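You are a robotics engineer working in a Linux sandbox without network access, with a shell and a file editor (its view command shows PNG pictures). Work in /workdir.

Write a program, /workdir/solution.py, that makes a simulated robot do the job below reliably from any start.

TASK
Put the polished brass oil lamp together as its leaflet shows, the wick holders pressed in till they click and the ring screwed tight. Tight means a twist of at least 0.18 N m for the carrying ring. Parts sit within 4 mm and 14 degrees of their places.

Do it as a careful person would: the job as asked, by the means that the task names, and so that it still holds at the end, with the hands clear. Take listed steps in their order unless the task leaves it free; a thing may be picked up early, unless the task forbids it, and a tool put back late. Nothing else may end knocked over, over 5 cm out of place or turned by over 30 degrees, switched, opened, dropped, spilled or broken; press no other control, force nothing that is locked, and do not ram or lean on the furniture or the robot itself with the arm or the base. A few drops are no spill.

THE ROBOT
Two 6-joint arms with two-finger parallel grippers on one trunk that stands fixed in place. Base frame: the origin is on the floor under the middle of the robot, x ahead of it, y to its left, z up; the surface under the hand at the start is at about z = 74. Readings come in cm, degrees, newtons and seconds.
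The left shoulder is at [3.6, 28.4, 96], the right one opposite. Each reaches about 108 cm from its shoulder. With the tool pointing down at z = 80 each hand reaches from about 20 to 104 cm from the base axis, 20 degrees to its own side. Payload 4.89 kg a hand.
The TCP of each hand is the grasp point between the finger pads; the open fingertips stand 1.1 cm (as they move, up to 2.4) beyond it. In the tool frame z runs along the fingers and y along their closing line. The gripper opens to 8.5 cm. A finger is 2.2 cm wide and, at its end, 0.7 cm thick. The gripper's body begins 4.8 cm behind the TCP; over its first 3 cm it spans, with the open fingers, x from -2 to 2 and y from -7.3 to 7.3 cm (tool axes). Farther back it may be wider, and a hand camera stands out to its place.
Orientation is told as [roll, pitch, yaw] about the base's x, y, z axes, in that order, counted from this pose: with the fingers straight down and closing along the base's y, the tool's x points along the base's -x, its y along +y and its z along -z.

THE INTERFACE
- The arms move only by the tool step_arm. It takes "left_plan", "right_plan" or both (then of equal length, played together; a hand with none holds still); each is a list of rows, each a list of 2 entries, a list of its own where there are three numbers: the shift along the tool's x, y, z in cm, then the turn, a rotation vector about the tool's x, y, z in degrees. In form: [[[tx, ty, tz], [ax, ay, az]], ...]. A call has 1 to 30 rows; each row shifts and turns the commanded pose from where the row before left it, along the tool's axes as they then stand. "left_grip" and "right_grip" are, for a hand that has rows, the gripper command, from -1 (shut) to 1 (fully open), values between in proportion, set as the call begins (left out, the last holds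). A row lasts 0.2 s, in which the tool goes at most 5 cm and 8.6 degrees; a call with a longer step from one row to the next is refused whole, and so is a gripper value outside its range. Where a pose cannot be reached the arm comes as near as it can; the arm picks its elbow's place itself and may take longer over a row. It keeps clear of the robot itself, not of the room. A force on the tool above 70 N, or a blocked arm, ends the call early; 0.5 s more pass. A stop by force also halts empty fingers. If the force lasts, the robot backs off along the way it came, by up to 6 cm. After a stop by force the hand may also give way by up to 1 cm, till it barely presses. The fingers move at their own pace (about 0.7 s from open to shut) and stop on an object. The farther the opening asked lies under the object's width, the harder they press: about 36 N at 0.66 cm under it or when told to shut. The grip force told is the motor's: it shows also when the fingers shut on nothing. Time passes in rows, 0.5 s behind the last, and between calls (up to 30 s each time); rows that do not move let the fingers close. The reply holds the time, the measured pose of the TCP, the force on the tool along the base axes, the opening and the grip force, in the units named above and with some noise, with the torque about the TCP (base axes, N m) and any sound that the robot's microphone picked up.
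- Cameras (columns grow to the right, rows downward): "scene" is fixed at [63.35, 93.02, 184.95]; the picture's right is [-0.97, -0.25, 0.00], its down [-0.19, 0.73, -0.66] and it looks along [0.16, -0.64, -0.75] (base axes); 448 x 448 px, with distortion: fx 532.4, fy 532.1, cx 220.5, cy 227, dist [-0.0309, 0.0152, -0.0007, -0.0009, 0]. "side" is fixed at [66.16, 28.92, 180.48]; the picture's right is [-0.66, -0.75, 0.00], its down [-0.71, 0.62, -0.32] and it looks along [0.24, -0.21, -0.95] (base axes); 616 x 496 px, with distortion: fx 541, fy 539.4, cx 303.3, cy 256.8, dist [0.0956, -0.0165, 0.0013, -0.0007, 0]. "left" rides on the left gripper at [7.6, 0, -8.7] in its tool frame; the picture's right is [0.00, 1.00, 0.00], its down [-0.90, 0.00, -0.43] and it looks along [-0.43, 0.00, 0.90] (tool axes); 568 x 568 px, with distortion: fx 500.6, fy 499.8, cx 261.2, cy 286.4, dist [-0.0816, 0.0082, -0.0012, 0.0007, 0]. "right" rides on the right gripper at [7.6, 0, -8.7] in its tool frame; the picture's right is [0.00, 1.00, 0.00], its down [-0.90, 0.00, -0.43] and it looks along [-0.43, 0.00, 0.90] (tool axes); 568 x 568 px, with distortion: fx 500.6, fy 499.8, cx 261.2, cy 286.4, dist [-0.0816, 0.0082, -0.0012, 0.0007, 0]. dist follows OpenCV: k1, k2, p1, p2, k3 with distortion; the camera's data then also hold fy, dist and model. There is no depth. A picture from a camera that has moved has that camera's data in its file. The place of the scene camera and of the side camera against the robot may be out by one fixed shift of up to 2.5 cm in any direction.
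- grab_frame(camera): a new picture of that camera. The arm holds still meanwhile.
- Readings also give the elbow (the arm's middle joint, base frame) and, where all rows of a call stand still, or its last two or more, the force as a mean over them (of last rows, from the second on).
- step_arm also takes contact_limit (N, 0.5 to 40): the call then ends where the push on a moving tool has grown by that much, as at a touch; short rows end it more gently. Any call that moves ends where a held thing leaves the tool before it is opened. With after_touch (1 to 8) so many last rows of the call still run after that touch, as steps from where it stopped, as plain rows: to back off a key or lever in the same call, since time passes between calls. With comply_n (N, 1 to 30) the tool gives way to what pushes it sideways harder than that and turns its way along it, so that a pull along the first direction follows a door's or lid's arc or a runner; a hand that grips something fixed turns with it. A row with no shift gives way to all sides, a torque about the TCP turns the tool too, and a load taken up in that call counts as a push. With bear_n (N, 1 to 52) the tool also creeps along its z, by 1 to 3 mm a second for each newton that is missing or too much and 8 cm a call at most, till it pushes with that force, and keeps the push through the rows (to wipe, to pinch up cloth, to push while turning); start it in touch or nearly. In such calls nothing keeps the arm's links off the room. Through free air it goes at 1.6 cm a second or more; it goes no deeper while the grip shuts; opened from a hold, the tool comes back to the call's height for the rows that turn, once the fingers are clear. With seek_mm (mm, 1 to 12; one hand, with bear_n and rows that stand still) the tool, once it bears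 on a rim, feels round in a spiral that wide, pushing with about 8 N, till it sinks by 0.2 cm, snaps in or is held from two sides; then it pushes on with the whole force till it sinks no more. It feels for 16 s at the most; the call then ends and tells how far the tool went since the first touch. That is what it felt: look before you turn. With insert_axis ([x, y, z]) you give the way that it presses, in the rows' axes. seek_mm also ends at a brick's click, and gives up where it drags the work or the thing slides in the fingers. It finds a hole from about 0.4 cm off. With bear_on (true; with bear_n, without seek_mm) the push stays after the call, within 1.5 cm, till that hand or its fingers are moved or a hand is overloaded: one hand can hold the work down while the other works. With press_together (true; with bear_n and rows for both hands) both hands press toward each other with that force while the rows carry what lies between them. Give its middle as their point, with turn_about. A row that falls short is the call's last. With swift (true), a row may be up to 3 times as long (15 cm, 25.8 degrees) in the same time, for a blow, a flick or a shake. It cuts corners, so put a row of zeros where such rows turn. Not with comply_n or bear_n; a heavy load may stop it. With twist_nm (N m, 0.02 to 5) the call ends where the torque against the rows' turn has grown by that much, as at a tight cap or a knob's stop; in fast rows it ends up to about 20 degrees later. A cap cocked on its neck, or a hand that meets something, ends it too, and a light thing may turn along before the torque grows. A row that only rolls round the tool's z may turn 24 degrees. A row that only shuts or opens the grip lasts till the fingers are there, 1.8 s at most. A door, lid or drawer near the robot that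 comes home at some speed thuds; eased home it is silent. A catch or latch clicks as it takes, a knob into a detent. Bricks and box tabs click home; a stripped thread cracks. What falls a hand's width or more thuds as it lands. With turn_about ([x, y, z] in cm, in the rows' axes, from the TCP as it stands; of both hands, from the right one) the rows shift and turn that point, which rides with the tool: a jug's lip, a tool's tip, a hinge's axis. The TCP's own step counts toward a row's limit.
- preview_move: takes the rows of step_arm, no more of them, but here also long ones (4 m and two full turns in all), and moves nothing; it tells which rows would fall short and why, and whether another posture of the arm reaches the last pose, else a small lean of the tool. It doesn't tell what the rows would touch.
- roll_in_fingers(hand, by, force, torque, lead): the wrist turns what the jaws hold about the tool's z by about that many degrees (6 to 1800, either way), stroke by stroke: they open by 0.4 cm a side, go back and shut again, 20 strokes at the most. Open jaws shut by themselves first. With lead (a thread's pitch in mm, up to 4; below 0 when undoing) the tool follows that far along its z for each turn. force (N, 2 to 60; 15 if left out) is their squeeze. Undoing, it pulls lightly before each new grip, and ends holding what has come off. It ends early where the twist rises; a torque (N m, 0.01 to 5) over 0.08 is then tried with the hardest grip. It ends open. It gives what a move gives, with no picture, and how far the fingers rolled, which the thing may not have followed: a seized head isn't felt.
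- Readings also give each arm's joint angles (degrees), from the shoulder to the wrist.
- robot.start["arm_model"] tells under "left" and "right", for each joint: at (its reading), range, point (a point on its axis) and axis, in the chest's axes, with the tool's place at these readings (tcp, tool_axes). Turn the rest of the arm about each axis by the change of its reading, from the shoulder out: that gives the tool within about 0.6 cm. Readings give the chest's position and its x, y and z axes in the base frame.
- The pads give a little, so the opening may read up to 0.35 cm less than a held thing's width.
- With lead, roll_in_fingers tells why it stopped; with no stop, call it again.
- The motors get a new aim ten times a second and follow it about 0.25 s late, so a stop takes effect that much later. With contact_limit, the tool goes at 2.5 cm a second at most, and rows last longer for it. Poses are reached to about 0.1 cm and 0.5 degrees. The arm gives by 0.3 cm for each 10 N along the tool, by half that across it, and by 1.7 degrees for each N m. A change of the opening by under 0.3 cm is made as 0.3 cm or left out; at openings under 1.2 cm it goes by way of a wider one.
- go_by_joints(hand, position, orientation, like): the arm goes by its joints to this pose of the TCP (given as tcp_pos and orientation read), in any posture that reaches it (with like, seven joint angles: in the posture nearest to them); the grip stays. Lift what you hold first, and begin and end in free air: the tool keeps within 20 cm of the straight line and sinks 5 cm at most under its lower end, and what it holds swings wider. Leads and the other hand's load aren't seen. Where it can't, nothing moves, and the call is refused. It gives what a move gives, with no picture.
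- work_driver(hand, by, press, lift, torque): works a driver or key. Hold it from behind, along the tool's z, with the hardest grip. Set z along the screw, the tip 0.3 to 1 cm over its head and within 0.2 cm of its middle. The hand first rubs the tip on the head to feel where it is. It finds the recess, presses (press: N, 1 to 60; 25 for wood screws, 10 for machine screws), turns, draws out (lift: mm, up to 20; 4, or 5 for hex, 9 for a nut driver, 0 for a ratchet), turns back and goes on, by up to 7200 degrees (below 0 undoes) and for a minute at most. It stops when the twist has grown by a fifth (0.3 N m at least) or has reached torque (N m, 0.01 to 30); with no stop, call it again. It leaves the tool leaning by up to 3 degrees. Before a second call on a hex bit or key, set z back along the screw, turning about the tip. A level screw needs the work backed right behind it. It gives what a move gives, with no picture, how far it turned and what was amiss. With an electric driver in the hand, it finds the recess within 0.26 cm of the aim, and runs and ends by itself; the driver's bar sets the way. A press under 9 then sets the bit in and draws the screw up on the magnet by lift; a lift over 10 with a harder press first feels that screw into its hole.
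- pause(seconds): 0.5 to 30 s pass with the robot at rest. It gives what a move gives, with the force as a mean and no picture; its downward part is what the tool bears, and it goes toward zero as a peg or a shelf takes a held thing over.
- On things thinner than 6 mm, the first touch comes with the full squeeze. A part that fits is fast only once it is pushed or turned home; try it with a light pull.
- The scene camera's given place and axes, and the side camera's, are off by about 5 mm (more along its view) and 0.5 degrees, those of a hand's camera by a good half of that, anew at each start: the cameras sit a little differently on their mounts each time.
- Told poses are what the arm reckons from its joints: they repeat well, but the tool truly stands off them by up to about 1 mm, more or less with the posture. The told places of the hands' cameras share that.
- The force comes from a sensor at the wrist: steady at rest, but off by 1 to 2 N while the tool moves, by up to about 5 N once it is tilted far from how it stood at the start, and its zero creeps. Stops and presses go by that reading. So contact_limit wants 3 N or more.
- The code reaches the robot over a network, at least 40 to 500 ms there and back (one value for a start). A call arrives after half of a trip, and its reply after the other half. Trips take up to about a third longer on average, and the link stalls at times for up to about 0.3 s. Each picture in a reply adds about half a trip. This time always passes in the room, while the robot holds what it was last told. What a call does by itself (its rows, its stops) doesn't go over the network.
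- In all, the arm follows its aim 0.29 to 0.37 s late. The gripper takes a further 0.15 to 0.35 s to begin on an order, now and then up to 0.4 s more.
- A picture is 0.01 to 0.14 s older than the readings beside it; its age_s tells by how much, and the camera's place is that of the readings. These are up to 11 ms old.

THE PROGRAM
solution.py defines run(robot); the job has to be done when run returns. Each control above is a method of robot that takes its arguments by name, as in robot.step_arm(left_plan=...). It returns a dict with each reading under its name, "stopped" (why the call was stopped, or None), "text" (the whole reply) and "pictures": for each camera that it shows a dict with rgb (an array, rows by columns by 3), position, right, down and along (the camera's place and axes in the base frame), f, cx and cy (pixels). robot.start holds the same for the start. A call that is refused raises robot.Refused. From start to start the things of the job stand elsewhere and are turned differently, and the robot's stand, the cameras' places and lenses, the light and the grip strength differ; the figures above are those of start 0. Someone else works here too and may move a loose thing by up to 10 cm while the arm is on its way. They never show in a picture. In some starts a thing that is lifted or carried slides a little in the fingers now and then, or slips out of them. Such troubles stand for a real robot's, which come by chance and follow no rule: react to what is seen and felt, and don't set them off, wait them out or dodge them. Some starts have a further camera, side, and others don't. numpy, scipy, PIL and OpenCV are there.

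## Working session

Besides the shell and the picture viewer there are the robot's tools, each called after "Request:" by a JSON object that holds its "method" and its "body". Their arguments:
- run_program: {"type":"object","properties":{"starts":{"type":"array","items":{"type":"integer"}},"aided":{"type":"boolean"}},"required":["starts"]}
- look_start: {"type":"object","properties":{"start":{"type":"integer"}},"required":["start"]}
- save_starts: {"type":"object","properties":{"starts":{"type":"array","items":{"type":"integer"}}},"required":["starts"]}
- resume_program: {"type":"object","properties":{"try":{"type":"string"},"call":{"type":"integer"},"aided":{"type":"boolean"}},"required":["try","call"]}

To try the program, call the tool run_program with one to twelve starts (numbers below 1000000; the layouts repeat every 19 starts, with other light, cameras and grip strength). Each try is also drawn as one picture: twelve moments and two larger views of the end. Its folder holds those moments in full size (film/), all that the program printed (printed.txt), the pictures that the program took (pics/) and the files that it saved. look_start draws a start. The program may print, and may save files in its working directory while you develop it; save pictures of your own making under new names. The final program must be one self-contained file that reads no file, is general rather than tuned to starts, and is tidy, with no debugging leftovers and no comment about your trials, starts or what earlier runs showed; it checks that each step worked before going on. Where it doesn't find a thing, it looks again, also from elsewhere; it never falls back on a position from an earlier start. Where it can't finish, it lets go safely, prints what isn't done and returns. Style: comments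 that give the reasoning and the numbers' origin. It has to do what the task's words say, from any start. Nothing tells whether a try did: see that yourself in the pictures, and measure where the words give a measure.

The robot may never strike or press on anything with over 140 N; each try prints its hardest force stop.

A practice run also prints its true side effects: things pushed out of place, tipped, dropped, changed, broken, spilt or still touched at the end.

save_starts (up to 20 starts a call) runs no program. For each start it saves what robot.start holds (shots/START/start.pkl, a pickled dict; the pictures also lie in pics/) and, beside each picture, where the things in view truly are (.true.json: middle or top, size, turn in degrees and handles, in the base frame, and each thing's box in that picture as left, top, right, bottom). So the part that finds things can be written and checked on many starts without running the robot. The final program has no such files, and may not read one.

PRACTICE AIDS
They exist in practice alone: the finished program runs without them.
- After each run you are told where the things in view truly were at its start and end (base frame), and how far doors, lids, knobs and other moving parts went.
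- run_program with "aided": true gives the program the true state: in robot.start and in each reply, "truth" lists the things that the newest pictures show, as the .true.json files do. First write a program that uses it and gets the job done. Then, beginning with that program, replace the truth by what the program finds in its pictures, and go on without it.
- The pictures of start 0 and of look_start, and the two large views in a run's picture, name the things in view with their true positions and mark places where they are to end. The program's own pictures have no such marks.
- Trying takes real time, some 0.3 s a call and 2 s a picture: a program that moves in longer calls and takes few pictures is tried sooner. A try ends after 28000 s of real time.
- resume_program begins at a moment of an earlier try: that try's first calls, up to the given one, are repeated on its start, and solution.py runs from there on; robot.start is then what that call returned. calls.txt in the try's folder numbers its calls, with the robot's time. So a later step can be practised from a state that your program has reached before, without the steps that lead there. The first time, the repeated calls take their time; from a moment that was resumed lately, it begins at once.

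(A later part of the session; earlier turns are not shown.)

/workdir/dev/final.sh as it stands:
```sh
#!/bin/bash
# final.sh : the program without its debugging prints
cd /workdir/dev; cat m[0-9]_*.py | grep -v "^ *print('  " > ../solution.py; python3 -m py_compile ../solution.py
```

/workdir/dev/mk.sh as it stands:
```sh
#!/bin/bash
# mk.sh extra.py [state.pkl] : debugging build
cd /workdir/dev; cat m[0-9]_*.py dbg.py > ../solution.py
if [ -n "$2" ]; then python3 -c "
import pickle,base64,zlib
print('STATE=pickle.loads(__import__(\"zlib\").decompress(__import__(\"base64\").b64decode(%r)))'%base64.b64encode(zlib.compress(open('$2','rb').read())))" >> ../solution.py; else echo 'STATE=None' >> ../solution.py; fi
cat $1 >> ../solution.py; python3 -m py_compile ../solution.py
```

```bash
cd /workdir/dev; cat m8_bench.py
```

```text
# ------------------------------------------------------------------ the bench: knowing and moving

EVERYTHING = [FOOT, *STACK, WICK, WICK, WICK, WICK, SHADE, SHADE, BLOCK, RACK]
OTHER = {'left': 'right', 'right': 'left'}
PARK = {hand: pose((48, 52 * SIDE[hand], 106), DOWN) for hand in HANDS}      # off the table's near corners
ROD_TURNS = range(45, 135, 5)        # of the square rod's four like turns, those that let the shades go on unturned
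CLEARING = {hand: pose((60, 20 * SIDE[hand], 104), DOWN) for hand in HANDS}  # where the wrist can turn freely


def aimed(point, heading, dip, away):
    """The tool pose whose camera looks at the point along this heading, dipping by so much, from so far."""
    R = tool_axes(heading, 90 - dip - 25.7)
    return pose(point - R @ apply(CAMERA, away * Z), R)


def on_rod(foot, kind):
    return Place(foot, pose((0, 0, SEAT[kind])), 0 if kind is RING else kind.spin, ROD_TIP - SEAT[kind], kind is RING)


def sockets(font):
    return [Place(font, pose((x, y, SOCKET_TOP - PEG)), 0, PEG) for x in (-SOCKET, SOCKET) for y in (-SOCKET, SOCKET)]


class Bench:
    """What is known of the table, and the moves and looks that keep it up to date."""

    def __init__(self, robot):
        self.arms = Arms(robot)
        self.mounts = {hand: Mount() for hand in HANDS}
        self.table = 74.0                      # as the task tells it; the survey refines it
        self.things, self.lamp, self.leaflet = [], [], np.zeros((0, 3))
        self.last_seen = vec(78, 0, self.table)        # where a search begins

    def all(self, kind):
        return [thing for thing in self.things if thing.kind is kind]

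    def loose(self):
        return [t for t in self.things if t.kind.grips and not t.hand and t not in self.lamp]

    def middle(self):
        """The x of the strip of table that lies well in from its near edge and well within reach."""
        return self.lamp[0].T[0, 3] - 3

    def missing(self):
        """The kinds that are not accounted for. At first the shades are sought in their rack."""
        kinds = list(EVERYTHING)
        for thing in self.things:
            kinds.remove(thing.kind)
        return [FULL_RACK if kind is RACK else kind for kind in kinds if kind is not SHADE or RACK not in kinds]

    def free_places(self, kind, hosts):
        """The places for this kind on these things that no part takes up."""
        places = []
        for host in hosts:
            if host.kind is FOOT and kind in STACK[len(self.lamp) - 1:len(self.lamp)]:
                places += [on_rod(host, kind)]
            elif host.kind is FONT and kind is WICK:
                places += sockets(host)
            elif host.kind is BRACKET and kind is SHADE:
                places += [Place(host, pose((x, 0, SLOT_TOP - TAB), turn(Z, 90)), 180, TAB) for x in (-SLOT, SLOT)]
            elif host.kind is RACK and kind is SHADE:
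                places += [Place(host, local, 180, TAB) for local in IN_RACK]
        return [p for p in places if all(t.hand or norm(t.T[:3, 3] - p.pose()[:3, 3]) > 1 for t in self.all(kind))]

    def adopt(self, things):
        for thing in things:
            self.things.append(thing)
            if thing.kind is FOOT:
                thing.T = pose(thing.T[:3, 3], turn(Z, 90 + wrap(heading_of(thing.T[:3, 0]), 90)))
                self.lamp = [thing]
            elif thing.kind is FULL_RACK:
                thing.kind = RACK
                self.things += [Thing(SHADE, place.pose(), place) for place in self.free_places(SHADE, [thing])]

    def lose(self, thing):
        middle = apply(self.arms.tool(thing.hand), thing.middle) if thing.hand else thing.middle
        self.last_seen = vec(*middle[:2], self.table)
        self.things.remove(thing)
        thing.hand = None

    def held(self, hand):
        return next((thing for thing in self.things if thing.hand == hand), None)

    def room(self, without=(), more=()):
        return Room(self.table, np.vstack([np.zeros((1, 3)), self.leaflet, *more] + [
            apply(t.T, t.kind.mesh.skin) for t in self.things if not t.hand and t not in without]))

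    def look(self, hand):
        return self.arms.picture(hand, self.mounts[hand])

    def travel(self, hand, goal, room, opening=None):
        """Takes a hand to a pose if there is a free way, and tells whether there was. The fingers keep still
        on the way, for things may pass between them: they get their new opening before it or after it."""
        arms, load = self.arms, self.held(hand)
        points = apply(load.T, load.kind.mesh.skin[::3]) if load else None
        width = round(arms.opening(hand), 1)
        # A hand that touches something leaves upward, the way that it came.
        for _ in range(2):
            if room.spare(None, arms.tool(hand), width, points) < TOUCHING:
                arms.follow(hand, [shifted(arms.tool(hand), 1.5 * Z)], step=0.5, contact_limit=8)
        change = opening is not None and abs(opening - width) > 0.2
        first = change and all(room.spare(None, arms.tool(hand), between) > 0.3
                               for between in np.linspace(width, opening, 4).round(1))
        way = find_way(room, hand, arms.tool(hand), arms.joints(hand), goal, opening if first else width, points)
        if not way:
            return False
        if first:
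            arms.grip(hand, opening)
        arms.go(hand, way)
        if change and not first:
            arms.grip(hand, opening)
        return True

    def room_for(self, hand, margin=3.0):
        """The room with the other arm in it."""
        return self.room(more=[shell(OTHER[hand], self.arms.joints(OTHER[hand]), margin)])

    def park(self, hand):
        there = norm((self.arms.tool(hand) - PARK[hand])[:3, 3]) < 2
        return there or self.travel(hand, PARK[hand], self.room_for(hand))

    def move(self, hand, goal, opening=None, down=0.0):
        """Takes a hand to a pose by a free way. The other arm makes room if it is in the way of
        that pose or of the one so far down from it."""
        other = OTHER[hand]
        around = Room(0, shell(other, self.arms.joints(other), 3.0))
        if min(around.spare(hand, T, FULL_OPEN) for T in (goal, shifted(goal, -down * Z))) > 1:
            if self.travel(hand, goal, self.room_for(hand), opening):
                return
        if not (self.park(other) or (self.park(hand) and self.park(other))):
            raise Trouble(f'the {other} hand is in the way')
        room = self.room_for(hand)
        if not (self.travel(hand, goal, room, opening)
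                or (self.travel(hand, CLEARING[hand], room) and self.travel(hand, goal, room, opening))):
            raise Trouble(f'no free way for the {hand} hand')

    def look_from(self, hand, poses, room):
        """A picture from the first of these poses that an empty hand can get to, or None."""
        for T in poses:
            if room.spare(hand, T, FULL_OPEN) > 1.5:
                if np.array_equal(T, self.arms.tool(hand)) or self.travel(hand, T, room, FULL_OPEN):
                    return self.look(hand)
        return None

    def watch(self, point, worker, down):
        """A picture of the point from the idle hand, across the line of sight of the worker's own
        camera, which tells depth poorly. None if that hand finds no place."""
        arms, hand, tool = self.arms, OTHER[worker], self.arms.tool(worker)
        postures = [arms.joints(worker), joints_for(worker, shifted(tool, -down * Z))]
        room = self.room(more=[shell(worker, q, 4.0) for q in postures if q is not None])
        lamp = np.vstack([apply(t.T, t.kind.mesh.skin) for t in self.lamp])
        brass = cKDTree(lamp)
        solid = cKDTree(np.vstack([lamp, apply(tool, gripper_mesh(round(arms.opening(worker), 1), False).skin[::3])]))
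        steps = np.arange(2.5, 15, 0.7)[:, None]
        own = heading_of(point - apply(tool, CAMERA[:3, 3]))
        now = arms.tool(hand)

        def cost(T):
            camera = T @ CAMERA
            local, sight = apply(inverse(camera), point), unit(point - camera[:3, 3])
            # Nothing should hide the point, and brass shows no outline against brass.
            hidden, backed = (tree.query(point + way * steps * sight, distance_upper_bound=1)[0].min() < 0.7
                              for tree, way in ((solid, -1), (brass, 1)))
            return (abs(abs(wrap(heading_of(sight) - own, 180)) - 70) / 40 + norm(local) / 40 - sight[2] + 2 * hidden
                    + 0.8 * backed + strain(hand, T) + max(angle_between(local, Z) - 14, 0) - 0.4 * (T is now))

        options = [now] + [aimed(point, heading, dip, away) for heading in range(-150, 151, 15)
                           for dip in (15, 25, 40) for away in (30, 38, 46)]
        ranked = sorted(((cost(T), T) for T in options), key=lambda pair: pair[0])
        return self.look_from(hand, [T for value, T in ranked[:60] if value < 6], room)

    def glance(self, point, heading, dip=62):
        """A picture of the point from about this direction, by whichever empty hand can take it, or None."""
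        arms = self.arms
        for hand in sorted((h for h in HANDS if not self.held(h)), key=lambda h: norm(arms.tool(h)[:3, 3] - point)):
            poses = [aimed(point, heading + aside, dip - flatter, away) for flatter in (0, 12) for away in (38, 46)
                     for aside in (0, 25, -25)]
            poses = [T for T in poses if strain(hand, T) < 1]
            view = self.look_from(hand, poses, self.room_for(hand, 4.0))
            if poses and not view and self.park(OTHER[hand]):
                view = self.look_from(hand, poses, self.room_for(hand, 4.0))
            if view:
                return view
        return None

    def agreement(self, views):
        """The share of the lamp's outline that lies on edges in these pictures, and that of its worst part."""
        shares, counts = np.array([support(views, part, self.things) for part in self.lamp]).T
        return (shares @ counts + 20) / (counts.sum() + 40), shares[counts >= 60].min(initial=1)

    def find_lamp(self, views, far=False):
        """The foot is loose. If these pictures don't show the lamp where it was, seeks it close by or,
        in pictures from afar, up to 11 cm around. Tells whether it was found elsewhere."""
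        overall, worst = self.agreement(views)
        if worst > 0.55:
            return False
        parts = {t: t.T for t in self.lamp + [t for t in self.things if t.place and t.place.host in self.lamp]}
        # Without the bracket the lamp is all but round, and its turn can't be told.
        swing = 15 * any(part.kind is BRACKET for part in parts)
        for widely in (False, True) if far else (False,):
            if widely:
                clues = [Clue(view, [t for t in self.things if t not in parts]) for view in views]
                move = hunt(clues, self.lamp, self.lamp[0].middle, (11, 11, 0), (0, 0, 4 * swing))[0]
                for part in parts:
                    part.T = move @ part.T
            else:
                sweep(views, self.things, sliding(list(parts), 1.0, swing))
            fit(views, self.things, [sliding(list(parts), 0.3, 5)], (8, 5, 3, 2))
            print('  find_lamp', widely, round(overall, 2), round(worst, 2), np.round(self.agreement(views), 2), (self.lamp[0].T - parts[self.lamp[0]])[:3, 3], rotvec(self.lamp[0].T[:3, :3] @ parts[self.lamp[0]][:3, :3].T))
            if self.agreement(views)[0] > max(overall + 0.08, 0.65):
                return True
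            for part, T in parts.items():
                part.T = T
        return False

    def seek_lamp(self):
        """Finds the lamp anew, in pictures from afar and from several sides."""
        views = []
        for heading in (0, 60, -60, 30, -30):
            views += filter(None, [self.glance(self.lamp[0].middle, heading, 50)])
            if len(views) > 2 and (self.find_lamp(views, far=True) or self.agreement(views)[0] > 0.6):
                if all(part.kind is not BRACKET for part in self.lamp):
                    find_turn(views, self.lamp[0], self.things, ROD_TURNS)
                return
        raise Lost('the lamp is not seen where it stood')

    def is_seated(self, thing, view):
        """Whether the picture shows the part in its place, within 0.35 cm."""
        host = thing.place.host
        others = [t for t in self.things if t is not thing]
        # The camera takes the blame for what the host seems to be off.
        fixed = Play(self.lamp if host in self.lamp else [host], np.eye(4), 0, 0)
        fit([view], others + [thing], [wobble(view, 0.15), fixed], (6, 3))
        if thing.kind is RING:
            thing.T = thing.place.pose()
            find_turn([view], thing, others, range(0, 180, 4))
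        copy = Thing(thing.kind, thing.T)
        play = Play([copy], thing.T, (0.04, 0.04, 0.2), (1.5, 1.5, 3 * bool(thing.kind.spin)))
        fit([view], others, [play], (6, 3, 2))
        share, count = support([view], copy, others)
        print('  seated', thing.kind.name, (copy.T - thing.T)[:3, 3], round(share, 2), count)
        return share > 0.55 and count >= 20 and norm((copy.T - thing.T)[:3, 3]) < 0.35

    def recognise(self, views):
        """Takes note of the missing things that the last of these pictures shows. A part that slipped may
        have dropped into its place on the lamp, back into the rack, onto the table or onto something."""
        for kind in dict.fromkeys(self.missing()):
            for place in self.free_places(kind, self.lamp + self.all(RACK)):
                thing = Thing(kind, place.pose(), place)
                if kind in self.missing() and self.is_seated(thing, views[-1]):
                    self.things.append(thing)
        # It takes a second picture to tell whether a part lies flat on the table.
        for thing in detect(views[-1:], self.things, self.missing(), self.table):
            fit(views, self.things, [sliding([thing], 0.3, 3)], (4, 2))
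            shares = [share for share, count in (support([view], thing, self.things) for view in views) if count >= 20]
            print('  detected', thing.kind.name, thing.middle, np.round(shares, 2))
            if len(shares) > 1 and min(shares) > 0.68:
                self.adopt([thing])
        for kind in dict.fromkeys(self.missing()) if len(views) > 1 else ():
            thing = kind.grips and detect_anyhow(views, self.things, kind, self.table, self.leaflet)
            if thing:
                print('  anyhow', kind.name, thing.middle, angle_between(thing.T[:3, 2], Z))
                # On its thread or short of its click, a part stands a little high in its place.
                for place in self.free_places(kind, self.lamp) if thing.T[2, 2] > 0.97 else ():
                    if norm(thing.T[:3, 3] - place.pose()[:3, 3]) < (0.9 if place.screwed else 0.4):
                        thing.place = place
                self.things.append(thing)

    def forget_moved(self, view):
        """A part that falls can knock others aside. Gives up those that this picture doesn't show
        where they were, and gives their kinds."""
        moved = []
        for thing in self.loose():
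            share, count = support([view], thing, self.things)
            if share < 0.3 and count >= 25 and not thing.place:
                print('  forgot', thing.kind.name, thing.middle, round(share, 2), count)
                self.things.remove(thing)
                moved.append(thing.kind)
        return moved

    def search(self, kinds):
        """Looks for what is missing until these kinds are found: from all sides where a part was
        last seen, then all over the table."""
        spots = [vec(x, y, self.table) for x in (70, 95) for y in range(-44, 67, 22)]
        spots.sort(key=lambda spot: norm(spot - self.last_seen))
        looks = [(self.last_seen, heading, dip) for heading, dip in ((0, 62), (70, 62), (-70, 62), (-30, 40), (30, 40))]
        looks += [(spot, heading, 62) for spot in spots for heading in (-35, 35)]
        views = []
        for look in looks:
            if not set(kinds) & set(self.missing()):
                break
            view = self.glance(*look)
            if view:
                views, kinds = views[-2:] + [view], kinds + self.forget_moved(view)
                self.recognise(views)

    def notice(self, view):
        """Takes note of parts that were moved into this view. Tells whether there were any."""
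        found = detect([view], self.things, [t.kind for t in self.loose()] + self.missing(), self.table)
        for new in found:
            stale = [t for t in self.loose() if t.kind is new.kind and looks_warm(view, t, self.things)[0] < 0.8]
            if stale and new.kind not in self.missing():
                self.things.remove(min(stale, key=lambda t: norm(t.middle - new.middle)))
            if new.kind in self.missing():
                self.adopt([new])
        return bool(found)

    def survey(self):
        """Finds everything, and the errors of both cameras' mounts, from pictures taken high over the table."""
        views = []
        high = Room(self.table + 20, np.zeros((1, 3)))        # nothing that is unknown yet stands higher

        def visit(hand, T):
            while joints_for(hand, T) is None:
                T = shifted(T, -X)
            return self.travel(hand, T, high, FULL_OPEN)

        for hand, ys in (('left', (12, 33, 54)), ('right', (2, -17, -36))):
            if not visit(OTHER[hand], PARK[OTHER[hand]]):
                raise Lost(f'the {OTHER[hand]} hand is in the way')
            stops = [pose((x, y, self.table + 30), DOWN) for x, row in ((58, ys), (80, ys[::-1])) for y in row]
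            # Views from three sides tell a shifted mount from shifted things.
            for heading, dip in ((-70, 39), (60, 39), (0, 84)):
                T = aimed(vec(78, 18 * SIDE[hand], self.table + 1), heading, dip, 38)
                stops.append(shifted(T, max(self.table + 27 - T[2, 3], 0) * Z))
            own = [self.look(hand) for T in stops if visit(hand, T)]
            if not own:
                raise Lost(f'the {hand} hand can not get over the table')
            balance(own)
            views += own
        wanted = self.missing()
        large = detect(views, [], [kind for kind in wanted if kind.mesh.radius > 4], self.table)
        plays = [Play([mount], np.eye(4), 0.3, 0.3) for mount in self.mounts.values()]
        plays += [wobble(view) for view in views] + [sliding([thing], 1, 10) for thing in large]
        fit(views, large, plays, (14, 9, 5, 3))
        for foot in [thing for thing in large if thing.kind is FOOT]:
            find_turn(views, foot, large, ROD_TURNS)
        small = detect(views, large, [kind for kind in wanted if kind.mesh.radius <= 4], self.table)
        level = Play(large + small, np.eye(4), (0, 0, 0.1), 0)
        fit(views, large + small, plays + [sliding([thing], 1, 10) for thing in small] + [level], (4, 2, 2))
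        self.table += level.frame[2, 3]
        self.leaflet = find_leaflet(views, self.table)
        self.adopt(large + small)
        self.search(self.missing())
        if not self.lamp:
            raise Lost('the lamp foot is nowhere to be seen')
```

```bash
cd /workdir/dev; sed -n 1,270p m9_job.py
```

```text
# ------------------------------------------------------------------ the job

TIGHT = 0.26        # N m: well over the 0.18 asked, and under the 0.4 or so that turns the foot on the table
ORDER = (*STACK, WICK, SHADE)


class Job(Bench):
    """Takes the parts and fits them to the lamp."""

    def goals(self, kind):
        """Where the next part of this kind is to go. The far sockets come first, for a hand
        reaches them over the near ones."""
        places = self.free_places(kind, self.lamp)
        return [max(places, key=lambda place: place.pose()[0, 3])] if kind is WICK else places

    def shadowed(self):
        """A part that the lamp will have put out of reach when its turn comes, with a carry to a
        better spot; or None."""
        built = {kind: Thing(kind, self.lamp[0].T @ pose((0, 0, SEAT[kind]))) for kind in STACK}
        for thing in self.loose():
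            earlier = [kind for kind in STACK if ORDER.index(kind) < ORDER.index(thing.kind)]
            room = self.room([thing] + [t for t in self.things if t.kind in earlier],
                             [apply(built[kind].T, kind.mesh.skin) for kind in earlier])
            if earlier and not thing.place and not is_handy(thing.kind, thing.T, room):
                goals = sockets(built[FONT]) if thing.kind is WICK else [on_rod(self.lamp[0], thing.kind)]
                plan = detour(thing, goals, self.room([thing]), (), 1)
                if plan:
                    return thing, plan
        return None

    def make_ready(self):
        """Moves such parts out while only the foot stands in the way."""
        for _ in range(5):
            move = self.shadowed()
            if not move:
                break
            with contextlib.suppress(Trouble):
                self.carry(*move)

    def choose(self, kind, goals, failed):
        """The part of this kind that has the shortest route to a goal, and its first carry; or None."""
        rooms = {thing: self.room([thing]) for thing in self.loose() if thing.kind is kind}
        direct = [(thing, best_transfer(kind, thing.T, goals, room, failed)) for thing, room in rooms.items()]
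        best = min((pair for pair in direct if pair[1]), key=lambda pair: pair[1].cost, default=None)
        # Over a cost of 4 the arm is near its limits, and it pays to put the part down on the way.
        for count in () if best and best[1].cost < 4 else (1,) if best else (1, 2):
            for thing, room in rooms.items():
                plan = detour(thing, goals, room, failed, count)
                if plan and (not best or plan.cost < best[1].cost + 0.5):
                    return thing, plan
        return best

    def unblock(self, things):
        """A part that hems one of these in, and its carry to a clear spot; or None."""
        for thing, other in itertools.product(things, self.loose()):
            gap = norm(thing.middle - other.middle) - thing.kind.mesh.radius - other.kind.mesh.radius
            if other is not thing and not other.place and gap < 3:
                room = self.room([other])
                spots = free_spots(room, other.kind.mesh.radius, other.middle)
                stands = [stand for spot in spots for stand in stands_at(spot, other.kind)]
                plan = stands and best_transfer(other.kind, other.T, stands, room)
                if plan:
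                    return other, plan
        return None

    def mount(self, kind):
        """Gets one part of this kind onto the lamp, with new tries after any trouble."""
        failed = []
        for _ in range(16):
            try:
                if self.advance(kind, failed):
                    return
            except Trouble as trouble:
                print(f'{kind.name}: {trouble}')
        raise Lost(f'the {kind.name} would not go on')

    def advance(self, kind, failed):
        """Does what is next for a part of this kind: a carry, or making it fast. Tells whether it is done."""
        for hand in HANDS:
            self.empty(hand)
        if not any(t.kind is kind for t in self.loose()):
            self.search([kind])
        things = [t for t in self.loose() if t.kind is kind]
        if not things:
            raise Lost(f'the {kind.name} is nowhere to be seen')
        for thing in things:
            if thing.place and thing.place.host in self.lamp:
                return self.finish(thing)
        move = self.choose(kind, self.goals(kind), failed) or self.unblock(things)
        if not move:
            self.rake(things[0])
        elif not self.carry(*move):
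            failed.append(move[1])
        return False

    def rake(self, thing):
        """Sweeps a part out of a tight corner or from afar with the fingertips. It has to be sought anew."""
        stroke = best_rake(thing.kind, thing.T, self.room([thing]), self.middle())
        try:
            if not stroke:
                raise Trouble('no hand can get at it')
            hand, first, last = stroke
            print('  RAKE', hand, thing.middle, first[:3, 3], last[:3, 3], first[:3, 2])
            self.move(hand, shifted(first, RISE * Z), 0, RISE)
            if not self.arms.follow(hand, [first], step=0.5, contact_limit=4):
                self.arms.follow(hand, [last], step=0.3, contact_limit=7)
                thing.T = shifted(thing.T, (self.arms.tool(hand) - first)[:3, 3])
            self.arms.rise(hand, RISE)
        finally:
            self.lose(thing)

    def finish(self, thing):
        """Presses a wick holder home or screws the ring tight, and makes sure by sight that
        the part sits in its place."""
        fast, views = True, []
        hand = min(HANDS, key=lambda h: norm(self.arms.tool(h)[:3, 3] - thing.middle))
        try:
            if thing.kind is WICK:
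                self.find_lamp([self.look(hand)])
                self.press(thing)
            elif thing.kind is RING:
                self.screw(thing)
        except Trouble as trouble:
            print(f'{thing.kind.name}: {trouble}')
            fast = False
        hand = min(HANDS, key=lambda h: norm(self.arms.tool(h)[:3, 3] - thing.middle))
        for heading in (None, -60, 60, 0):
            view = self.look(hand) if heading is None else self.glance(thing.middle, heading, 30)
            if view:
                views.append(view)
                self.find_lamp(views, far=len(views) > 2)
                if self.is_seated(thing, view):
                    self.lamp += [thing] if fast else []
                    return fast
        print(f'{thing.kind.name}: it is not seen in its place')
        self.lose(thing)
        return False

    def inspect(self):
        """Looks the finished lamp over. The ring locks the stack, but a wick holder or a shade
        could have been knocked off since. Gives the kinds of those that are gone."""
        views = list(filter(None, [self.glance(self.lamp[0].middle + 4 * Z, heading, 35) for heading in (-35, 35)]))
        self.find_lamp(views, far=len(views) > 1)
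        gone = []
        for part in self.lamp[1 + len(STACK):]:
            share, count = support(views, part, self.things)
            print('  inspect', part.kind.name, round(share, 2), count)
            if share < 0.25 and count >= 20:
                print(f'{part.kind.name}: it has left its place')
                self.lamp.remove(part)
                self.lose(part)
                gone.append(part.kind)
        return gone

    def carry(self, thing, plan):
        """Takes a part and puts it in its next place. Tells whether that went as planned. If not,
        a part that is still held goes back, and one that is lost is sought."""
        origin = thing.place or Place(None, thing.T, 360)
        try:
            self.take(thing, plan)
            self.bring_in(thing, plan)
            self.put(thing, plan)
            return True
        except Trouble as trouble:
            print(f'{thing.kind.name}: {trouble}')
        finally:
            if thing.hand:
                # Fingers that have just lost a part are still closing.
                self.arms.grip(plan.hand, 0)
                with contextlib.suppress(Trouble):
                    if self.holds(plan):
                        self.put(thing, Transfer(0, plan.hand, plan.grip, thing.T, plan.opening, origin, 0))
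                self.empty(plan.hand)
        self.search([thing.kind])
        return False

    def empty(self, hand):
        """Gives up the part that a hand had. If it is still there, it is lowered until something bears it."""
        arms, thing = self.arms, self.held(hand)
        if thing:
            if arms.grip(hand, 0) > 0.07:
                tool = arms.tool(hand)
                arms.follow(hand, [shifted(tool, (self.table - tool[2, 3]) * Z)], step=0.5, contact_limit=5)
            self.lose(thing)
            arms.grip(hand, min(arms.opening(hand) + 1.5, FULL_OPEN))
            arms.rise(hand, 3)

    def withdraw(self, hand):
        self.empty(hand)
        if not self.park(hand):
            self.move(hand, PARK[hand])

    # -------------------------------------------------------------- taking

    def holds(self, plan):
        # Closed on nothing, the opening reads 0; a part that slid may be held where it is slimmer.
        return self.arms.opening(plan.hand) > min(0.35 * plan.grip.width, 0.5)

    def pad_axes(self, thing, grip):
        """Axes at a held part's grip: across the part, along the closing line and along the part."""
        across = unit(np.cross(Y, thing.T[:3, 2]) + 1e-3 * X)
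        return pose(apply(thing.T, grip.point), np.c_[across, Y, np.cross(across, Y)])

    def in_hand_play(self, thing, grip):
        """The pads fix a part along their closing line; it can slide between them and swing about that line."""
        spin = 0 if not thing.kind.spin else 2.0 if thing.kind in (BRACKET, FONT) else 0.7
        return Play([thing], self.pad_axes(thing, grip), (0.12, 0.04, 0.12), (0.7, 2.5, spin))

    def find_in_hand(self, thing, grip, views):
        """Allows for a slide in the fingers. Tells whether there was one."""
        before, (share, count) = thing.T, support(views, thing, self.things)
        down, matches = -views[0].tools[thing.hand][2, :3] * (1, 0, 1), []
        # A part may also swivel where it is held by a bulge, or slide on down until its top catches.
        # A match that far off needs more proof, and so does a short outline, which may fit by chance.
        slide, swivel = ((1.2, 0, 1.2), (0, 30, 0), 21), ((0.4, 0, 0.4), (24, 24, 0), 9)
        for drop, (shift, swing, steps), proof in ((0, slide, 0.1), (0, swivel, 0.25), (1.8, slide, 0.25),
                                                   (3.6, slide, 0.25)):
            thing.T, needed = shifted(before, drop * down), share + proof + 12 / max(count, 40)
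            wide = Play([thing], self.pad_axes(thing, grip), shift, swing)
            if needed < 1 and (sweep(views, self.things, wide, steps) > 0.05 or drop):
                fit(views, self.things, [self.in_hand_play(thing, grip)], (5, 3, 2))
                new_share, new_count = support(views, thing, self.things)
                if new_share > needed and new_count > 0.5 * count:
                    matches.append((new_share ** 2 * new_count, thing.T))
                    print('  swept', drop, (thing.T - before)[:3, 3], rotvec(thing.T[:3, :3] @ before[:3, :3].T), round(share, 2), count, round(new_share, 2), new_count)
        thing.T = max(matches, key=lambda match: match[0])[1] if matches else before
        if not matches and share < 0.25 and count >= 20:
            raise Trouble('it is not seen in the fingers')
        return bool(matches)

    def take(self, thing, plan):
        """Looks at the part from close by, grips it and lifts it."""
        arms, hand, grip = self.arms, plan.hand, plan.grip
        self.move(hand, shifted(thing.T @ inverse(plan.held), RISE * Z), plan.opening, RISE)
        view, before = self.look(hand), thing.middle
        swing = 3 if thing.kind.spin or thing.T[2, 2] < 0.9 else 0
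        fit([view], self.things, [sliding([thing], 0.3, swing)], (10, 5, 3, 2))
        print('  seen', thing.kind.name, thing.middle - before, np.round(support([view], thing, self.things), 2))
        if support([view], thing, self.things)[0] < 0.65 or norm(thing.middle - before) > 0.7:
            self.lose(thing)
            raise Trouble('it is not where it was')
        if self.notice(view):
            raise Trouble('something was moved near it')
        tool = thing.T @ inverse(plan.held)
        stopped = arms.follow(hand, [shifted(tool, (RISE - 1) * Z), shifted(tool, 0.8 * Z)], step=1.5, contact_limit=6)
        if not stopped:
            arms.settle(hand, shifted(tool, 0.8 * Z), 0.08)
            arms.follow(hand, [tool], step=0.2, contact_limit=5)
        print('  down', stopped, (arms.tool(hand) - tool)[:3, 3])
        reached = norm((arms.tool(hand) - tool)[:3, 3]) < 0.25
        allowed = 0.55 * grip.width if grip.rough or grip.width < 0.7 else 0.4
        if not reached or abs(arms.grip(hand, 0) - grip.width) > allowed:
            arms.grip(hand, plan.opening)
            arms.rise(hand, RISE)
            if not thing.place:
                self.lose(thing)
            raise Trouble('the fingers missed it' if reached else 'the fingers met something')
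        held = inverse(arms.tool(hand)) @ thing.T
        thing.T, thing.hand, thing.place = shifted(held, -apply(held, grip.point)[1] * Y), hand, None
        arms.rise(hand, RISE, 1.2)
        view = self.look(hand)
        fit([view], self.things, [self.in_hand_play(thing, grip)], (6, 3, 2))
        self.find_in_hand(thing, grip, [view])
        print('  held', arms.opening(hand), apply(inverse(held) @ thing.T, grip.point) - grip.point, rotvec((inverse(held) @ thing.T)[:3, :3]), support([view], thing, self.things))

    def bring_in(self, thing, plan):
        """Carries a part low toward the table's middle before it is lifted high and turned. What falls
        from 20 cm can bounce and roll 10 cm and more, over the edge or out of reach."""
        hand, now = plan.hand, self.arms.tool(plan.hand)
        inward = np.clip(now[0, 3], self.middle() - 5, self.middle() + 7) - now[0, 3]
```

```bash
cd /workdir/dev; sed -n 271,520p m9_job.py; cat e5.py dbg.py
```

```text
        if plan.place.host and abs(inward) > 3:
            room, load = self.room_for(hand), apply(thing.T, thing.kind.mesh.skin[::3])
            for aside in (0, 5, -5, 10, -10, 15, -15):
                T = shifted(now, vec(inward, aside, 0))
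                if strain(hand, T) < 1 and all(room.spare(hand, blend(now, T, n / 6), plan.grip.width, load) > n / 4
                                               for n in range(1, 7)):
                    self.arms.go(hand, [T], step=2.5)
                    break

    # -------------------------------------------------------------- putting

    def seat(self, thing, plan, height=0.0):
        """The tool's pose with the held part so high over its place."""
        return shifted(plan.place.pose(plan.angle), height * Z) @ inverse(thing.T)

    def host_plays(self, place):
        if place.host in self.lamp:
            # The foot is loose; bracket and font can also turn a little on the square rod.
            return [Play(self.lamp, self.lamp[0].T, (0.15, 0.15, 0.04), (0.1, 0.1, 1.5))] + [
                sliding([part], 0.03, 2) for part in self.lamp[1:] if part is place.host]
        return [Play([place.host], pose(place.pose()[:3, 3]), (0.15, 0.15, 0.04), (0, 0, 0.2))] if place.host else []

    def line_up(self, thing, plan, height):
        """Brings the held part over its place, at this height over its seat, by both hands' cameras."""
        arms, hand, place = self.arms, plan.hand, plan.place
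        for _ in range(5):
            before = self.seat(thing, plan, height)
            if norm((arms.tool(hand) - before)[:3, 3]) > 1.5:
                above = next((up for up in (3, 2, 1) if strain(hand, shifted(before, up * Z)) < 1), 0.2)
                self.move(hand, shifted(before, above * Z), down=height + above)
            # It may have slid on the way, and hang lower than is known.
            if arms.follow(hand, [before], step=0.5, contact_limit=6) and self.holds(plan):
                arms.rise(hand, 0.8)
            side = place.host and self.watch(place.pose()[:3, 3] + (height + 0.2) * Z, hand, height)
            views = [self.look(hand)] + ([side] if side else [])
            if not self.holds(plan):
                raise Trouble('it slipped out of the fingers')
            plays = [self.in_hand_play(thing, plan.grip)] + [wobble(view, 0.15) for view in views[1:]]
            fit(views, self.things, plays + self.host_plays(place), (8, 4, 2, 2))
            slid = self.find_in_hand(thing, plan.grip, views)
            if place.host in self.lamp:
                if self.find_lamp(views):
                    continue
                if self.agreement(views)[0] < 0.35:
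                    self.seek_lamp()
                    continue
            goal = self.seat(thing, plan, height)
            print('  lined', (goal - before)[:3, 3], rotvec(goal[:3, :3] @ before[:3, :3].T), [p.used.round(1) for p in plays], [np.round(support([v], t, self.things), 2) for v in views for t in (thing, place.host) if t])
            if self.room().spare(hand, self.seat(thing, plan), plan.grip.width) < -0.45:
                raise Trouble('it slid too far in the fingers')
            if not slid and norm((goal - before)[:3, 3]) < 0.3:
                return
        raise Trouble('it would not line up')

    def lower(self, thing, plan):
        """Lowers the lined-up part until it meets something. Tells whether it has reached its seat."""
        arms, hand, place = self.arms, plan.hand, plan.place
        seat = self.seat(thing, plan)
        # A wick holder stops 0.2 short of its click, the ring at its thread.
        near_enough = 1.0 if not place.host else THREAD + 0.17 if place.screwed else 0.45

        def height():
            return arms.tool(hand)[2, 3] - seat[2, 3]

        def stuck():
            return self.holds(plan) and height() > near_enough

        def sink(line, push):
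            # Slowly onto the rod's tip and over its taper (2 cm), faster along it, slowly onto the seat.
            for left, step in ([(place.depth - 2.6, 0.15), (0.7, 0.5)] if place.depth > 3.5 else []) + [(-0.4, 0.1)]:
                if left < height() and arms.follow(hand, [shifted(line, left * Z)], step=step, contact_limit=push):
                    break
            print('  lowered', (arms.tool(hand) - seat)[:3, 3], arms.load(hand))

        def work_down():
            """Pushes on more firmly for as long as that gains way: a chamfer may lead it in, or it rubs on the rod."""
            before = np.inf
            while stuck() and height() < before - 0.15:
                before = height()
                if norm(arms.load(hand)[:2]) > 1.5:
                    arms.relieve(hand, arms.load(hand) * (1, 1, 0))
                sink(shifted(arms.tool(hand), -height() * Z), 11)

        arms.settle(hand, shifted(seat, (place.depth + 0.6) * Z))
        arms.tare(hand)
        sink(seat, 6)
        work_down()
        if stuck() and height() > place.depth - 0.35:
            # It stands on the rim. At 7 N the feeling drags less than the 10 N that would shift the foot.
            arms.hold_still(hand, bear_n=7, seek_mm=4, insert_axis=(-arms.tool(hand)[2, :3]).tolist())
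            print('  felt', (arms.tool(hand) - seat)[:3, 3])
            if height() < place.depth - 0.35:
                work_down()
        if not self.holds(plan):
            raise Trouble('it slipped out of the fingers')
        return height() < near_enough

    def put(self, thing, plan):
        """Takes the held part to its place, works it in and lets go."""
        arms, hand, place, kind = self.arms, plan.hand, plan.place, thing.kind
        height, angle = place.depth + 0.6, plan.angle
        # A square hole has 7 degrees of play each way. If it catches, it is tried a little turned.
        for more in (0, 0, 8, -8) if kind in (BRACKET, FONT) else (0, 0, 0):
            plan.angle = angle + more
            self.line_up(thing, plan, height)
            if self.lower(thing, plan):
                break
            arms.rise(hand, (self.seat(thing, plan, height) - arms.tool(hand))[2, 3], 0.7)
        else:
            if kind is BRACKET and place.host:
                self.seek_lamp()
            raise Trouble('it would not go in')
        if place.screwed:
            self.stroke(hand)
            plan.angle = heading_of((inverse(place.pose()) @ arms.tool(hand) @ thing.T)[:3, 0])
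        thing.T, thing.hand, thing.place = place.pose(plan.angle), None, place if place.host else None
        arms.grip(hand, plan.opening)
        arms.rise(hand, 1.5 if kind in (WICK, RING) and place.host else max(place.depth + 1.5, 3), 2)

    # -------------------------------------------------------------- making fast

    def straddle(self, thing):
        """A hand and a pose near its present one in which the fingers bear on a wick holder's shoulder with the
        wick between them: level, by their lower edges, or upright, by their tips. Slanted, they would slide off."""
        room, tip = self.room([thing]), fingertip(0.5)
        ways = [(lean, (1.1, 0, tip - 0.9)) for lean in (90, 84, 78)] + [(lean, (0, 0, tip)) for lean in (0, 10, -10)]
        for hand in sorted(HANDS, key=lambda h: norm(self.arms.tool(h)[:3, 3] - thing.middle)):
            now = self.arms.tool(hand)
            tools = [pose(apply(thing.T, WICK_SHOULDER * Z), tool_axes(heading, lean)) @ pose(-vec(*contact))
                     for lean, contact in ways for heading in heading_of(now[:3, 1]) + np.arange(0, 360, 15)]
            for tool in sorted(tools, key=lambda T: strain(hand, T) + norm(rotvec(now[:3, :3].T @ T[:3, :3])) / 40):
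                if room.column(hand, shifted(tool, -0.3 * Z), 2, 2.4) >= 0:
                    return hand, tool
        raise Trouble('there is no room to press it')

    def press(self, thing):
        """Pushes a wick holder down in its socket until it clicks. That may take 45 N, and a grip slips on
        the polished brass at about 22. The fingers are shut, or the sloping shoulder would wedge them apart.
        The push grows by steps and is kept free of side loads, for the foot is loose."""
        arms, (hand, tool) = self.arms, self.straddle(thing)
        # Before the click it stands 0.2 higher.
        self.move(hand, shifted(tool, 0.9 * Z), 2.4)
        arms.go(hand, [shifted(tool, 0.35 * Z)], step=0.3)
        arms.tare(hand)
        arms.heard = ''
        arms.grip(hand, 0)
        for _ in range(16):
            load = arms.load(hand)
            print('  press', (arms.tool(hand) - tool)[:3, 3], load, arms.opening(hand), arms.heard)
            # One that bears more than any click takes is home already.
            home = arms.heard or load[2] > 50
            if home or arms.tool(hand)[2, 3] < tool[2, 3] - 0.8:
                break
            arms.relieve(hand, vec(load[0], load[1], -6))
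        # The push is let off only so far that no step can turn into a pull.
        for _ in range(8):
            load = arms.load(hand)
            if load[2] > 7:
                arms.relieve(hand, vec(load[0], load[1], min(0.5 * load[2], 12)))
                print('  eased', (arms.tool(hand) - tool)[:3, 3], arms.load(hand))
        arms.grip(hand, 2.4)
        arms.rise(hand, 2.5)
        if not home:
            raise Trouble('it did not click')

    def stroke(self, hand):
        """Turns the held ring on under a light push until the last joint reads -100 degrees, which leaves it
        60 for the tightening. Tells whether the twist rose. That stop comes 0.3 s late, hence the slow rows."""
        way = min(self.arms.joints(hand)[5] + 100, 225)
        count = int(np.ceil(way / 7.5))
        return way > 3 and self.arms.rows(hand, [[[0, 0, 0], [0, 0, way / count]]] * count, twist_nm=0.1, bear_n=3)

    def tighten(self, hand):
        """Turns the ring on by steps of 3 degrees, with each of which its twist grows by about 0.03 N m. That is
        read at once, for it fades at rest, and over three steps, for a reading scatters by 0.03."""
        arms, twists = self.arms, [0, 0]
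        for n in range(18):
            arms.rows(hand, [[[0, 0, 0], [0, 0, 1.5]]] * 2)
            twists.append(arms.reply[hand + '_moment'][2])
            twist = np.mean(twists[-3:])
            print('  twist', twists[-1], arms.joints(hand)[5], arms.opening(hand), arms.heard)
            if twist > TIGHT or (n > 4 and twist < 0.07):
                break
        # A twist that grows no more turns the whole lamp.
        return twist > TIGHT - 0.05

    def screw(self, thing):
        """Screws the ring down in half turns, after each of which the fingers find it as before. They pinch
        its hoop by the faces, like a key's bow; held by its rim it would twist out of them."""
        arms, wide = self.arms, 5.6                    # the hoop is 4.1 across
        # At this height the pads cover the hoop's top and end over its neck.
        point = apply(thing.place.pose(), 4.7 * Z)
        tools = [pose(point, tool_axes(heading_of(thing.T[:3, 0]) + half, 0)) for half in (0, 180)]
        ways = itertools.product(HANDS, tools)
        hand, tool = min(ways, key=lambda way: strain(*way) + norm(arms.tool(way[0])[:3, 3] - point) / 20)
        self.withdraw(OTHER[hand])
        self.move(hand, tool, wide)
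        try:
            for _ in range(24):
                if not 0.3 < arms.grip(hand, 0) < 1.1:
                    raise Trouble('the fingers missed its hoop')
                stopped = self.stroke(hand)
                print('  turn', stopped and stopped[:60], round(arms.tool(hand)[2, 3] - point[2], 2), arms.force(hand), arms.reply[hand + '_moment'], arms.joints(hand)[5], arms.opening(hand))
                if stopped and self.tighten(hand):
                    return
                if arms.joints(hand)[5] < -90:
                    load = arms.force(hand)
                    arms.grip(hand, wide)
                    # A side load shows that the tool's axis lies off the rod's, by half of what the arm gave.
                    load = (load - arms.force(hand)) * (1, 1, 0)
                    shift = 0.007 * load * (norm(load) > 2.5) + (point - arms.tool(hand)[:3, 3]) * Z
                    back = [[[0, 0, 0], [0, 0, -22.5]]] * 8
                    arms.rows(hand, [[(shift @ arms.tool(hand)[:3, :3]).tolist(), [0, 0, 0]], *back])
            raise Trouble('it would not get tight')
        finally:
            arms.grip(hand, wide)


def run(robot):
    job = Job(robot)
    steps = [*STACK, WICK, WICK, WICK, WICK, SHADE, SHADE]
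    try:
        job.survey()
        job.make_ready()
        for _ in range(3):
            while steps:
                job.mount(steps[0])
                steps.pop(0)
            steps = job.inspect()
            if not steps:
                break
        else:
            raise Lost('parts keep leaving their places')
    except Exception as trouble:               # whatever it was, the hands still have to let go and leave
        print('  ', __import__('traceback').format_exc())
        print(f'Stopped: {trouble}. Not done: {", ".join(kind.name for kind in steps) or "the last look-over"}.')
    for hand in HANDS:
        try:
            job.withdraw(hand)
        except Trouble as trouble:
            print(f'The {hand} hand is not parked: {trouble}')
_Job=Job
class Job(_Job):
    def __init__(s,robot):
        super().__init__(robot); DBG.attach(s); s.skip=[]
    def survey(s):
        if STATE and s.arms.reply['time']>1: DBG.load(s,STATE); s.skip=[t.kind for t in s.lamp[1:]]
        else: super().survey(); DBG.save('survey')
    def make_ready(s):
        if not s.skip: super().make_ready()
    def mount(s,kind):
        if kind in s.skip: s.skip.remove(kind); return
        super().mount(kind); DBG.save(kind.name)
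        if len(s.lamp)==13: print('all on, t =',s.arms.reply['time'])
    def carry(s,t,plan):
        print('  CARRY',t.kind.name,plan.hand,'grip',t.kind.grips.index(plan.grip),DBG.desc(t.T@inverse(plan.held)),'>',DBG.desc(plan.place.pose(plan.angle)@inverse(plan.held)),round(plan.cost,1),t.middle,plan.place.pose()[:3,3])
        return super().carry(t,plan)
import pickle, os, time as _t, builtins
np.set_printoptions(precision=2,suppress=True,linewidth=220,legacy='1.25')
class DBG:
    n=0; looks=[]
    @staticmethod
    def desc(T):
        h=heading_of(T[:3,1])-90; z=turn(Z,-h)@T[:3,2]
        return f'h{wrap(h):.0f} l{np.degrees(np.arctan2(z[0],-z[2])):.0f}'
    @staticmethod
    def state(b):
        pl=lambda p:p and p.host in b.things and (b.things.index(p.host),p.local,p.spin,p.depth,p.screwed)
        return dict(things=[(t.kind.name,t.T,t.hand,pl(t.place)) for t in b.things],lamp=[b.things.index(t) for t in b.lamp if t in b.things],mounts={h:m.T for h,m in b.mounts.items()},gains={h:m.gains for h,m in b.mounts.items()},table=b.table,call=DBG.n)
    @staticmethod
    def save(name):
        pickle.dump(dict(DBG.state(DBG.b),leaflet=DBG.b.leaflet),open(f'state_{DBG.n}.pkl','wb')); print(f'  == state {name} at call {DBG.n}')
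    @staticmethod
    def load(b,st):
        KN={k.name:k for k in (FOOT,*STACK,WICK,SHADE,BLOCK,RACK)}
        b.things=[]
        for name,T,hand,extra in st['things']:
            T=np.array(T); t=Thing(KN[name],pose(T[:3,3],turn(rotvec(T[:3,:3])))); t.hand=hand; b.things.append(t)
        for t,(name,T,hand,p) in zip(b.things,st['things']):
            if p: t.place=Place(b.things[p[0]],*p[1:])
        b.lamp=[b.things[i] for i in st['lamp']]; b.table=st['table']; b.leaflet=np.array(st.get('leaflet',np.zeros((0,3)))); DBG.n=st['call']
        for t in b.lamp:
            if t.kind is RING: t.T[:3,3]=t.place.pose()[:3,3]
        for h in HANDS: b.mounts[h].T=np.array(st['mounts'][h]); b.mounts[h].gains=st.get('gains',{}).get(h,1.0)
    @staticmethod
    def attach(b):
        DBG.b=b; DBG.n=0; call=b.arms.call; look=b.look; log=open('log.txt','w'); lk=open('looks.pkl','wb')
        def call2(control,**a):
            try: r=call(control,**a)
            except Trouble as e: builtins.print('REFUSED',e,file=log,flush=True); raise
            DBG.n+=1
            if control!='grab_frame':
                h='left' if 'left_plan' in a or a.get('hand')=='left' else 'right'
                extra=[l for l in r['text'].splitlines() if not l.startswith(('left_','right_','time','chest','stopped','left joints','right joints'))]
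                st=(r['stopped'] or '').replace('the force on the tool changed by as much as was asked; the commanded pose now lies on the row\'s line, as far along as the tool got','TOUCH')
                builtins.print(DBG.n,r['time'],h[0].upper(),len(a.get(h+'_plan',[])),{k.replace(h+'_',''):(round(v,2) if isinstance(v,float) else v) for k,v in a.items() if not k.endswith('plan')} or '',r[h+'_tcp_pos'],DBG.desc(b.arms.tool(h)),'F',r.get(h+'_mean force',r[h+'_force']),r[h+'_moment'],r[h+'_opening'],st[:200],extra or '',file=log,flush=True)
            else:
                out=[]; tools={h:b.arms.tool(h) for h in HANDS}; DBG.truth=r.get('truth')
                tr=r.get('truth') or []
                for q in (tr['things'] if isinstance(tr,dict) else tr) if b.things else []:
                    mine=[(apply(t.at(tools),t.kind.mesh.middle)-q['centre'],t) for t in b.things if t.kind.name==q['name']]
                    if mine:
                        d,t=min(mine,key=lambda m:norm(m[0])); dt=angle_between(t.at(tools)[:3,2],Z)-q['tilt']
                        if t.hand or norm(d)>.35 or abs(dt)>5: out.append(f"{'HELD' if t.hand else 'OFF'} {q['name']} {d} tilt {dt:+.0f}"+('' if norm(d)<.35 else f" true {q['centre']} t{q['tilt']} y{q['yaw']}"))
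                    elif 'leaflet' not in q['name']: out.append(f"UNKNOWN {q['name']} {q['centre']} t{q['tilt']} y{q['yaw']}")
                new=[o for o in out if o not in DBG.looks]; DBG.looks+=new
                builtins.print(DBG.n,'picture',a['camera'],*new,file=log,flush=True)
            return r
        def look2(hand):
            v=look(hand)
            pickle.dump(dict(DBG.state(b),hand=hand,tools=v.tools,openings={h:b.arms.opening(h) for h in HANDS},truth=DBG.truth),lk); lk.flush()
            return v
        b.arms.call=call2; b.look=look2
        def p2(*a,**k):
            if not str(a[0]).startswith('  '): builtins.print(DBG.n,*a)
            builtins.print('#',*a,file=log,flush=True)
        globals()['print']=p2
```

```bash
cd /workdir/dev; cp -r /workdir/dev /workdir/tmp/dev_bak_027; ./final.sh; python3 lint.py; ./mk.sh e5.py; cat t_plan.py; ls /workdir/runs | tail -5
```

```text
unused def run
exec(open('/workdir/dev/lib.py').read())
KN={k.name:k for k in (FOOT,*STACK,WICK,SHADE,BLOCK,RACK)}
class FakeRobot: start={}
def world(s):
    things=[]
    for t in truth0(s):
        k=KN.get(t['name'])
        if not k or k is SHADE: continue
        yaw=t['yaw']+(90 if k is WICK else 0)
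        things.append(Thing(k,pose((*t['centre'][:2],74),turn(Z,yaw))@k.rests[0]))
    sh=[t['centre'] for t in truth0(s) if t['name']=='lamp shade']
    if not [t for t in things if t.kind is FOOT]: things.append(Thing(FOOT,pose((sh[0][0]-4,np.mean([c[1] for c in sh])+37,74))))
    foot=[t for t in things if t.kind is FOOT][0]; p=foot.T[:3,3]
    things+=[Thing(BLOCK,pose(p+(-13,-24,0),turn(Z,90))),Thing(FULL_RACK,pose(p+(4,-37,0)))]
    j=Job(FakeRobot()); j.adopt(things); j.search=lambda k:None
    try: j.leaflet=np.load(f'/workdir/tmp/leaf{s}.npy')
    except: pass
    return j
def desc(T):
    h=heading_of(T[:3,1])-90; z=turn(Z,-h)@T[:3,2]
    return f'h{wrap(h):.0f} l{np.degrees(np.arctan2(z[0],-z[2])):.0f}'
if __name__=='__main__':
  for s in map(int,sys.argv[1:]):
    j=world(s); out=[]; t0=_time.time()
    pre=''
    for _ in range(5):
        m=j.shadowed()
        if not m: break
        t,tr=m; a=t.T@inverse(tr.held); pre+=f'EARLY {t.kind.name} {t.middle.round()} g{t.kind.grips.index(tr.grip)} {tr.hand[0]}{desc(a)}'; t.T=tr.place.pose(tr.angle); pre+=f'->{t.middle.round()} '
    pre+=f'({_time.time()-t0:.0f}s)'
    for k in [*STACK,WICK,WICK,WICK,WICK,SHADE,SHADE]:
        if not [t for t in j.loose() if t.kind is k]:
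            out.append('(unseen)'); t=Thing(k,j.goals(k)[0].pose()); j.things.append(t); j.lamp.append(t); continue
        goals=j.goals(k); o=k.name[-4:]+':'
        for _ in range(4):
            try: t,tr=j.choose(k,goals,[])
            except Lost: o+=' FAIL'; t=[t for t in j.loose() if t.kind is k][0]; t.T=goals[0].pose(); break
            a=t.T@inverse(tr.held); t.T=tr.place.pose(tr.angle); b=t.T@inverse(tr.held)
            bite=fingertip(tr.grip.width)-apply(tr.held,tr.grip.point)[2]
            o+=f' {tr.hand[0].upper()}{k.grips.index(tr.grip)}[{desc(a)}>{desc(b)} b{bite:.1f} c{tr.cost-tr.place.cost:.1f}]'
            if tr.place in goals: break
        j.lamp.append(t); out.append(o)
    print(s,j.lamp[0].T[:2,3],f'{_time.time()-t0:.0f}s',pre,' | '.join(out[5:10]),'worst stack',[o for o in out[:5]+out[10:] if 'FAIL' in o or o.count('[')>1],flush=True)
027_start157
027_start158
027_start159
027_start160
027_start161
```

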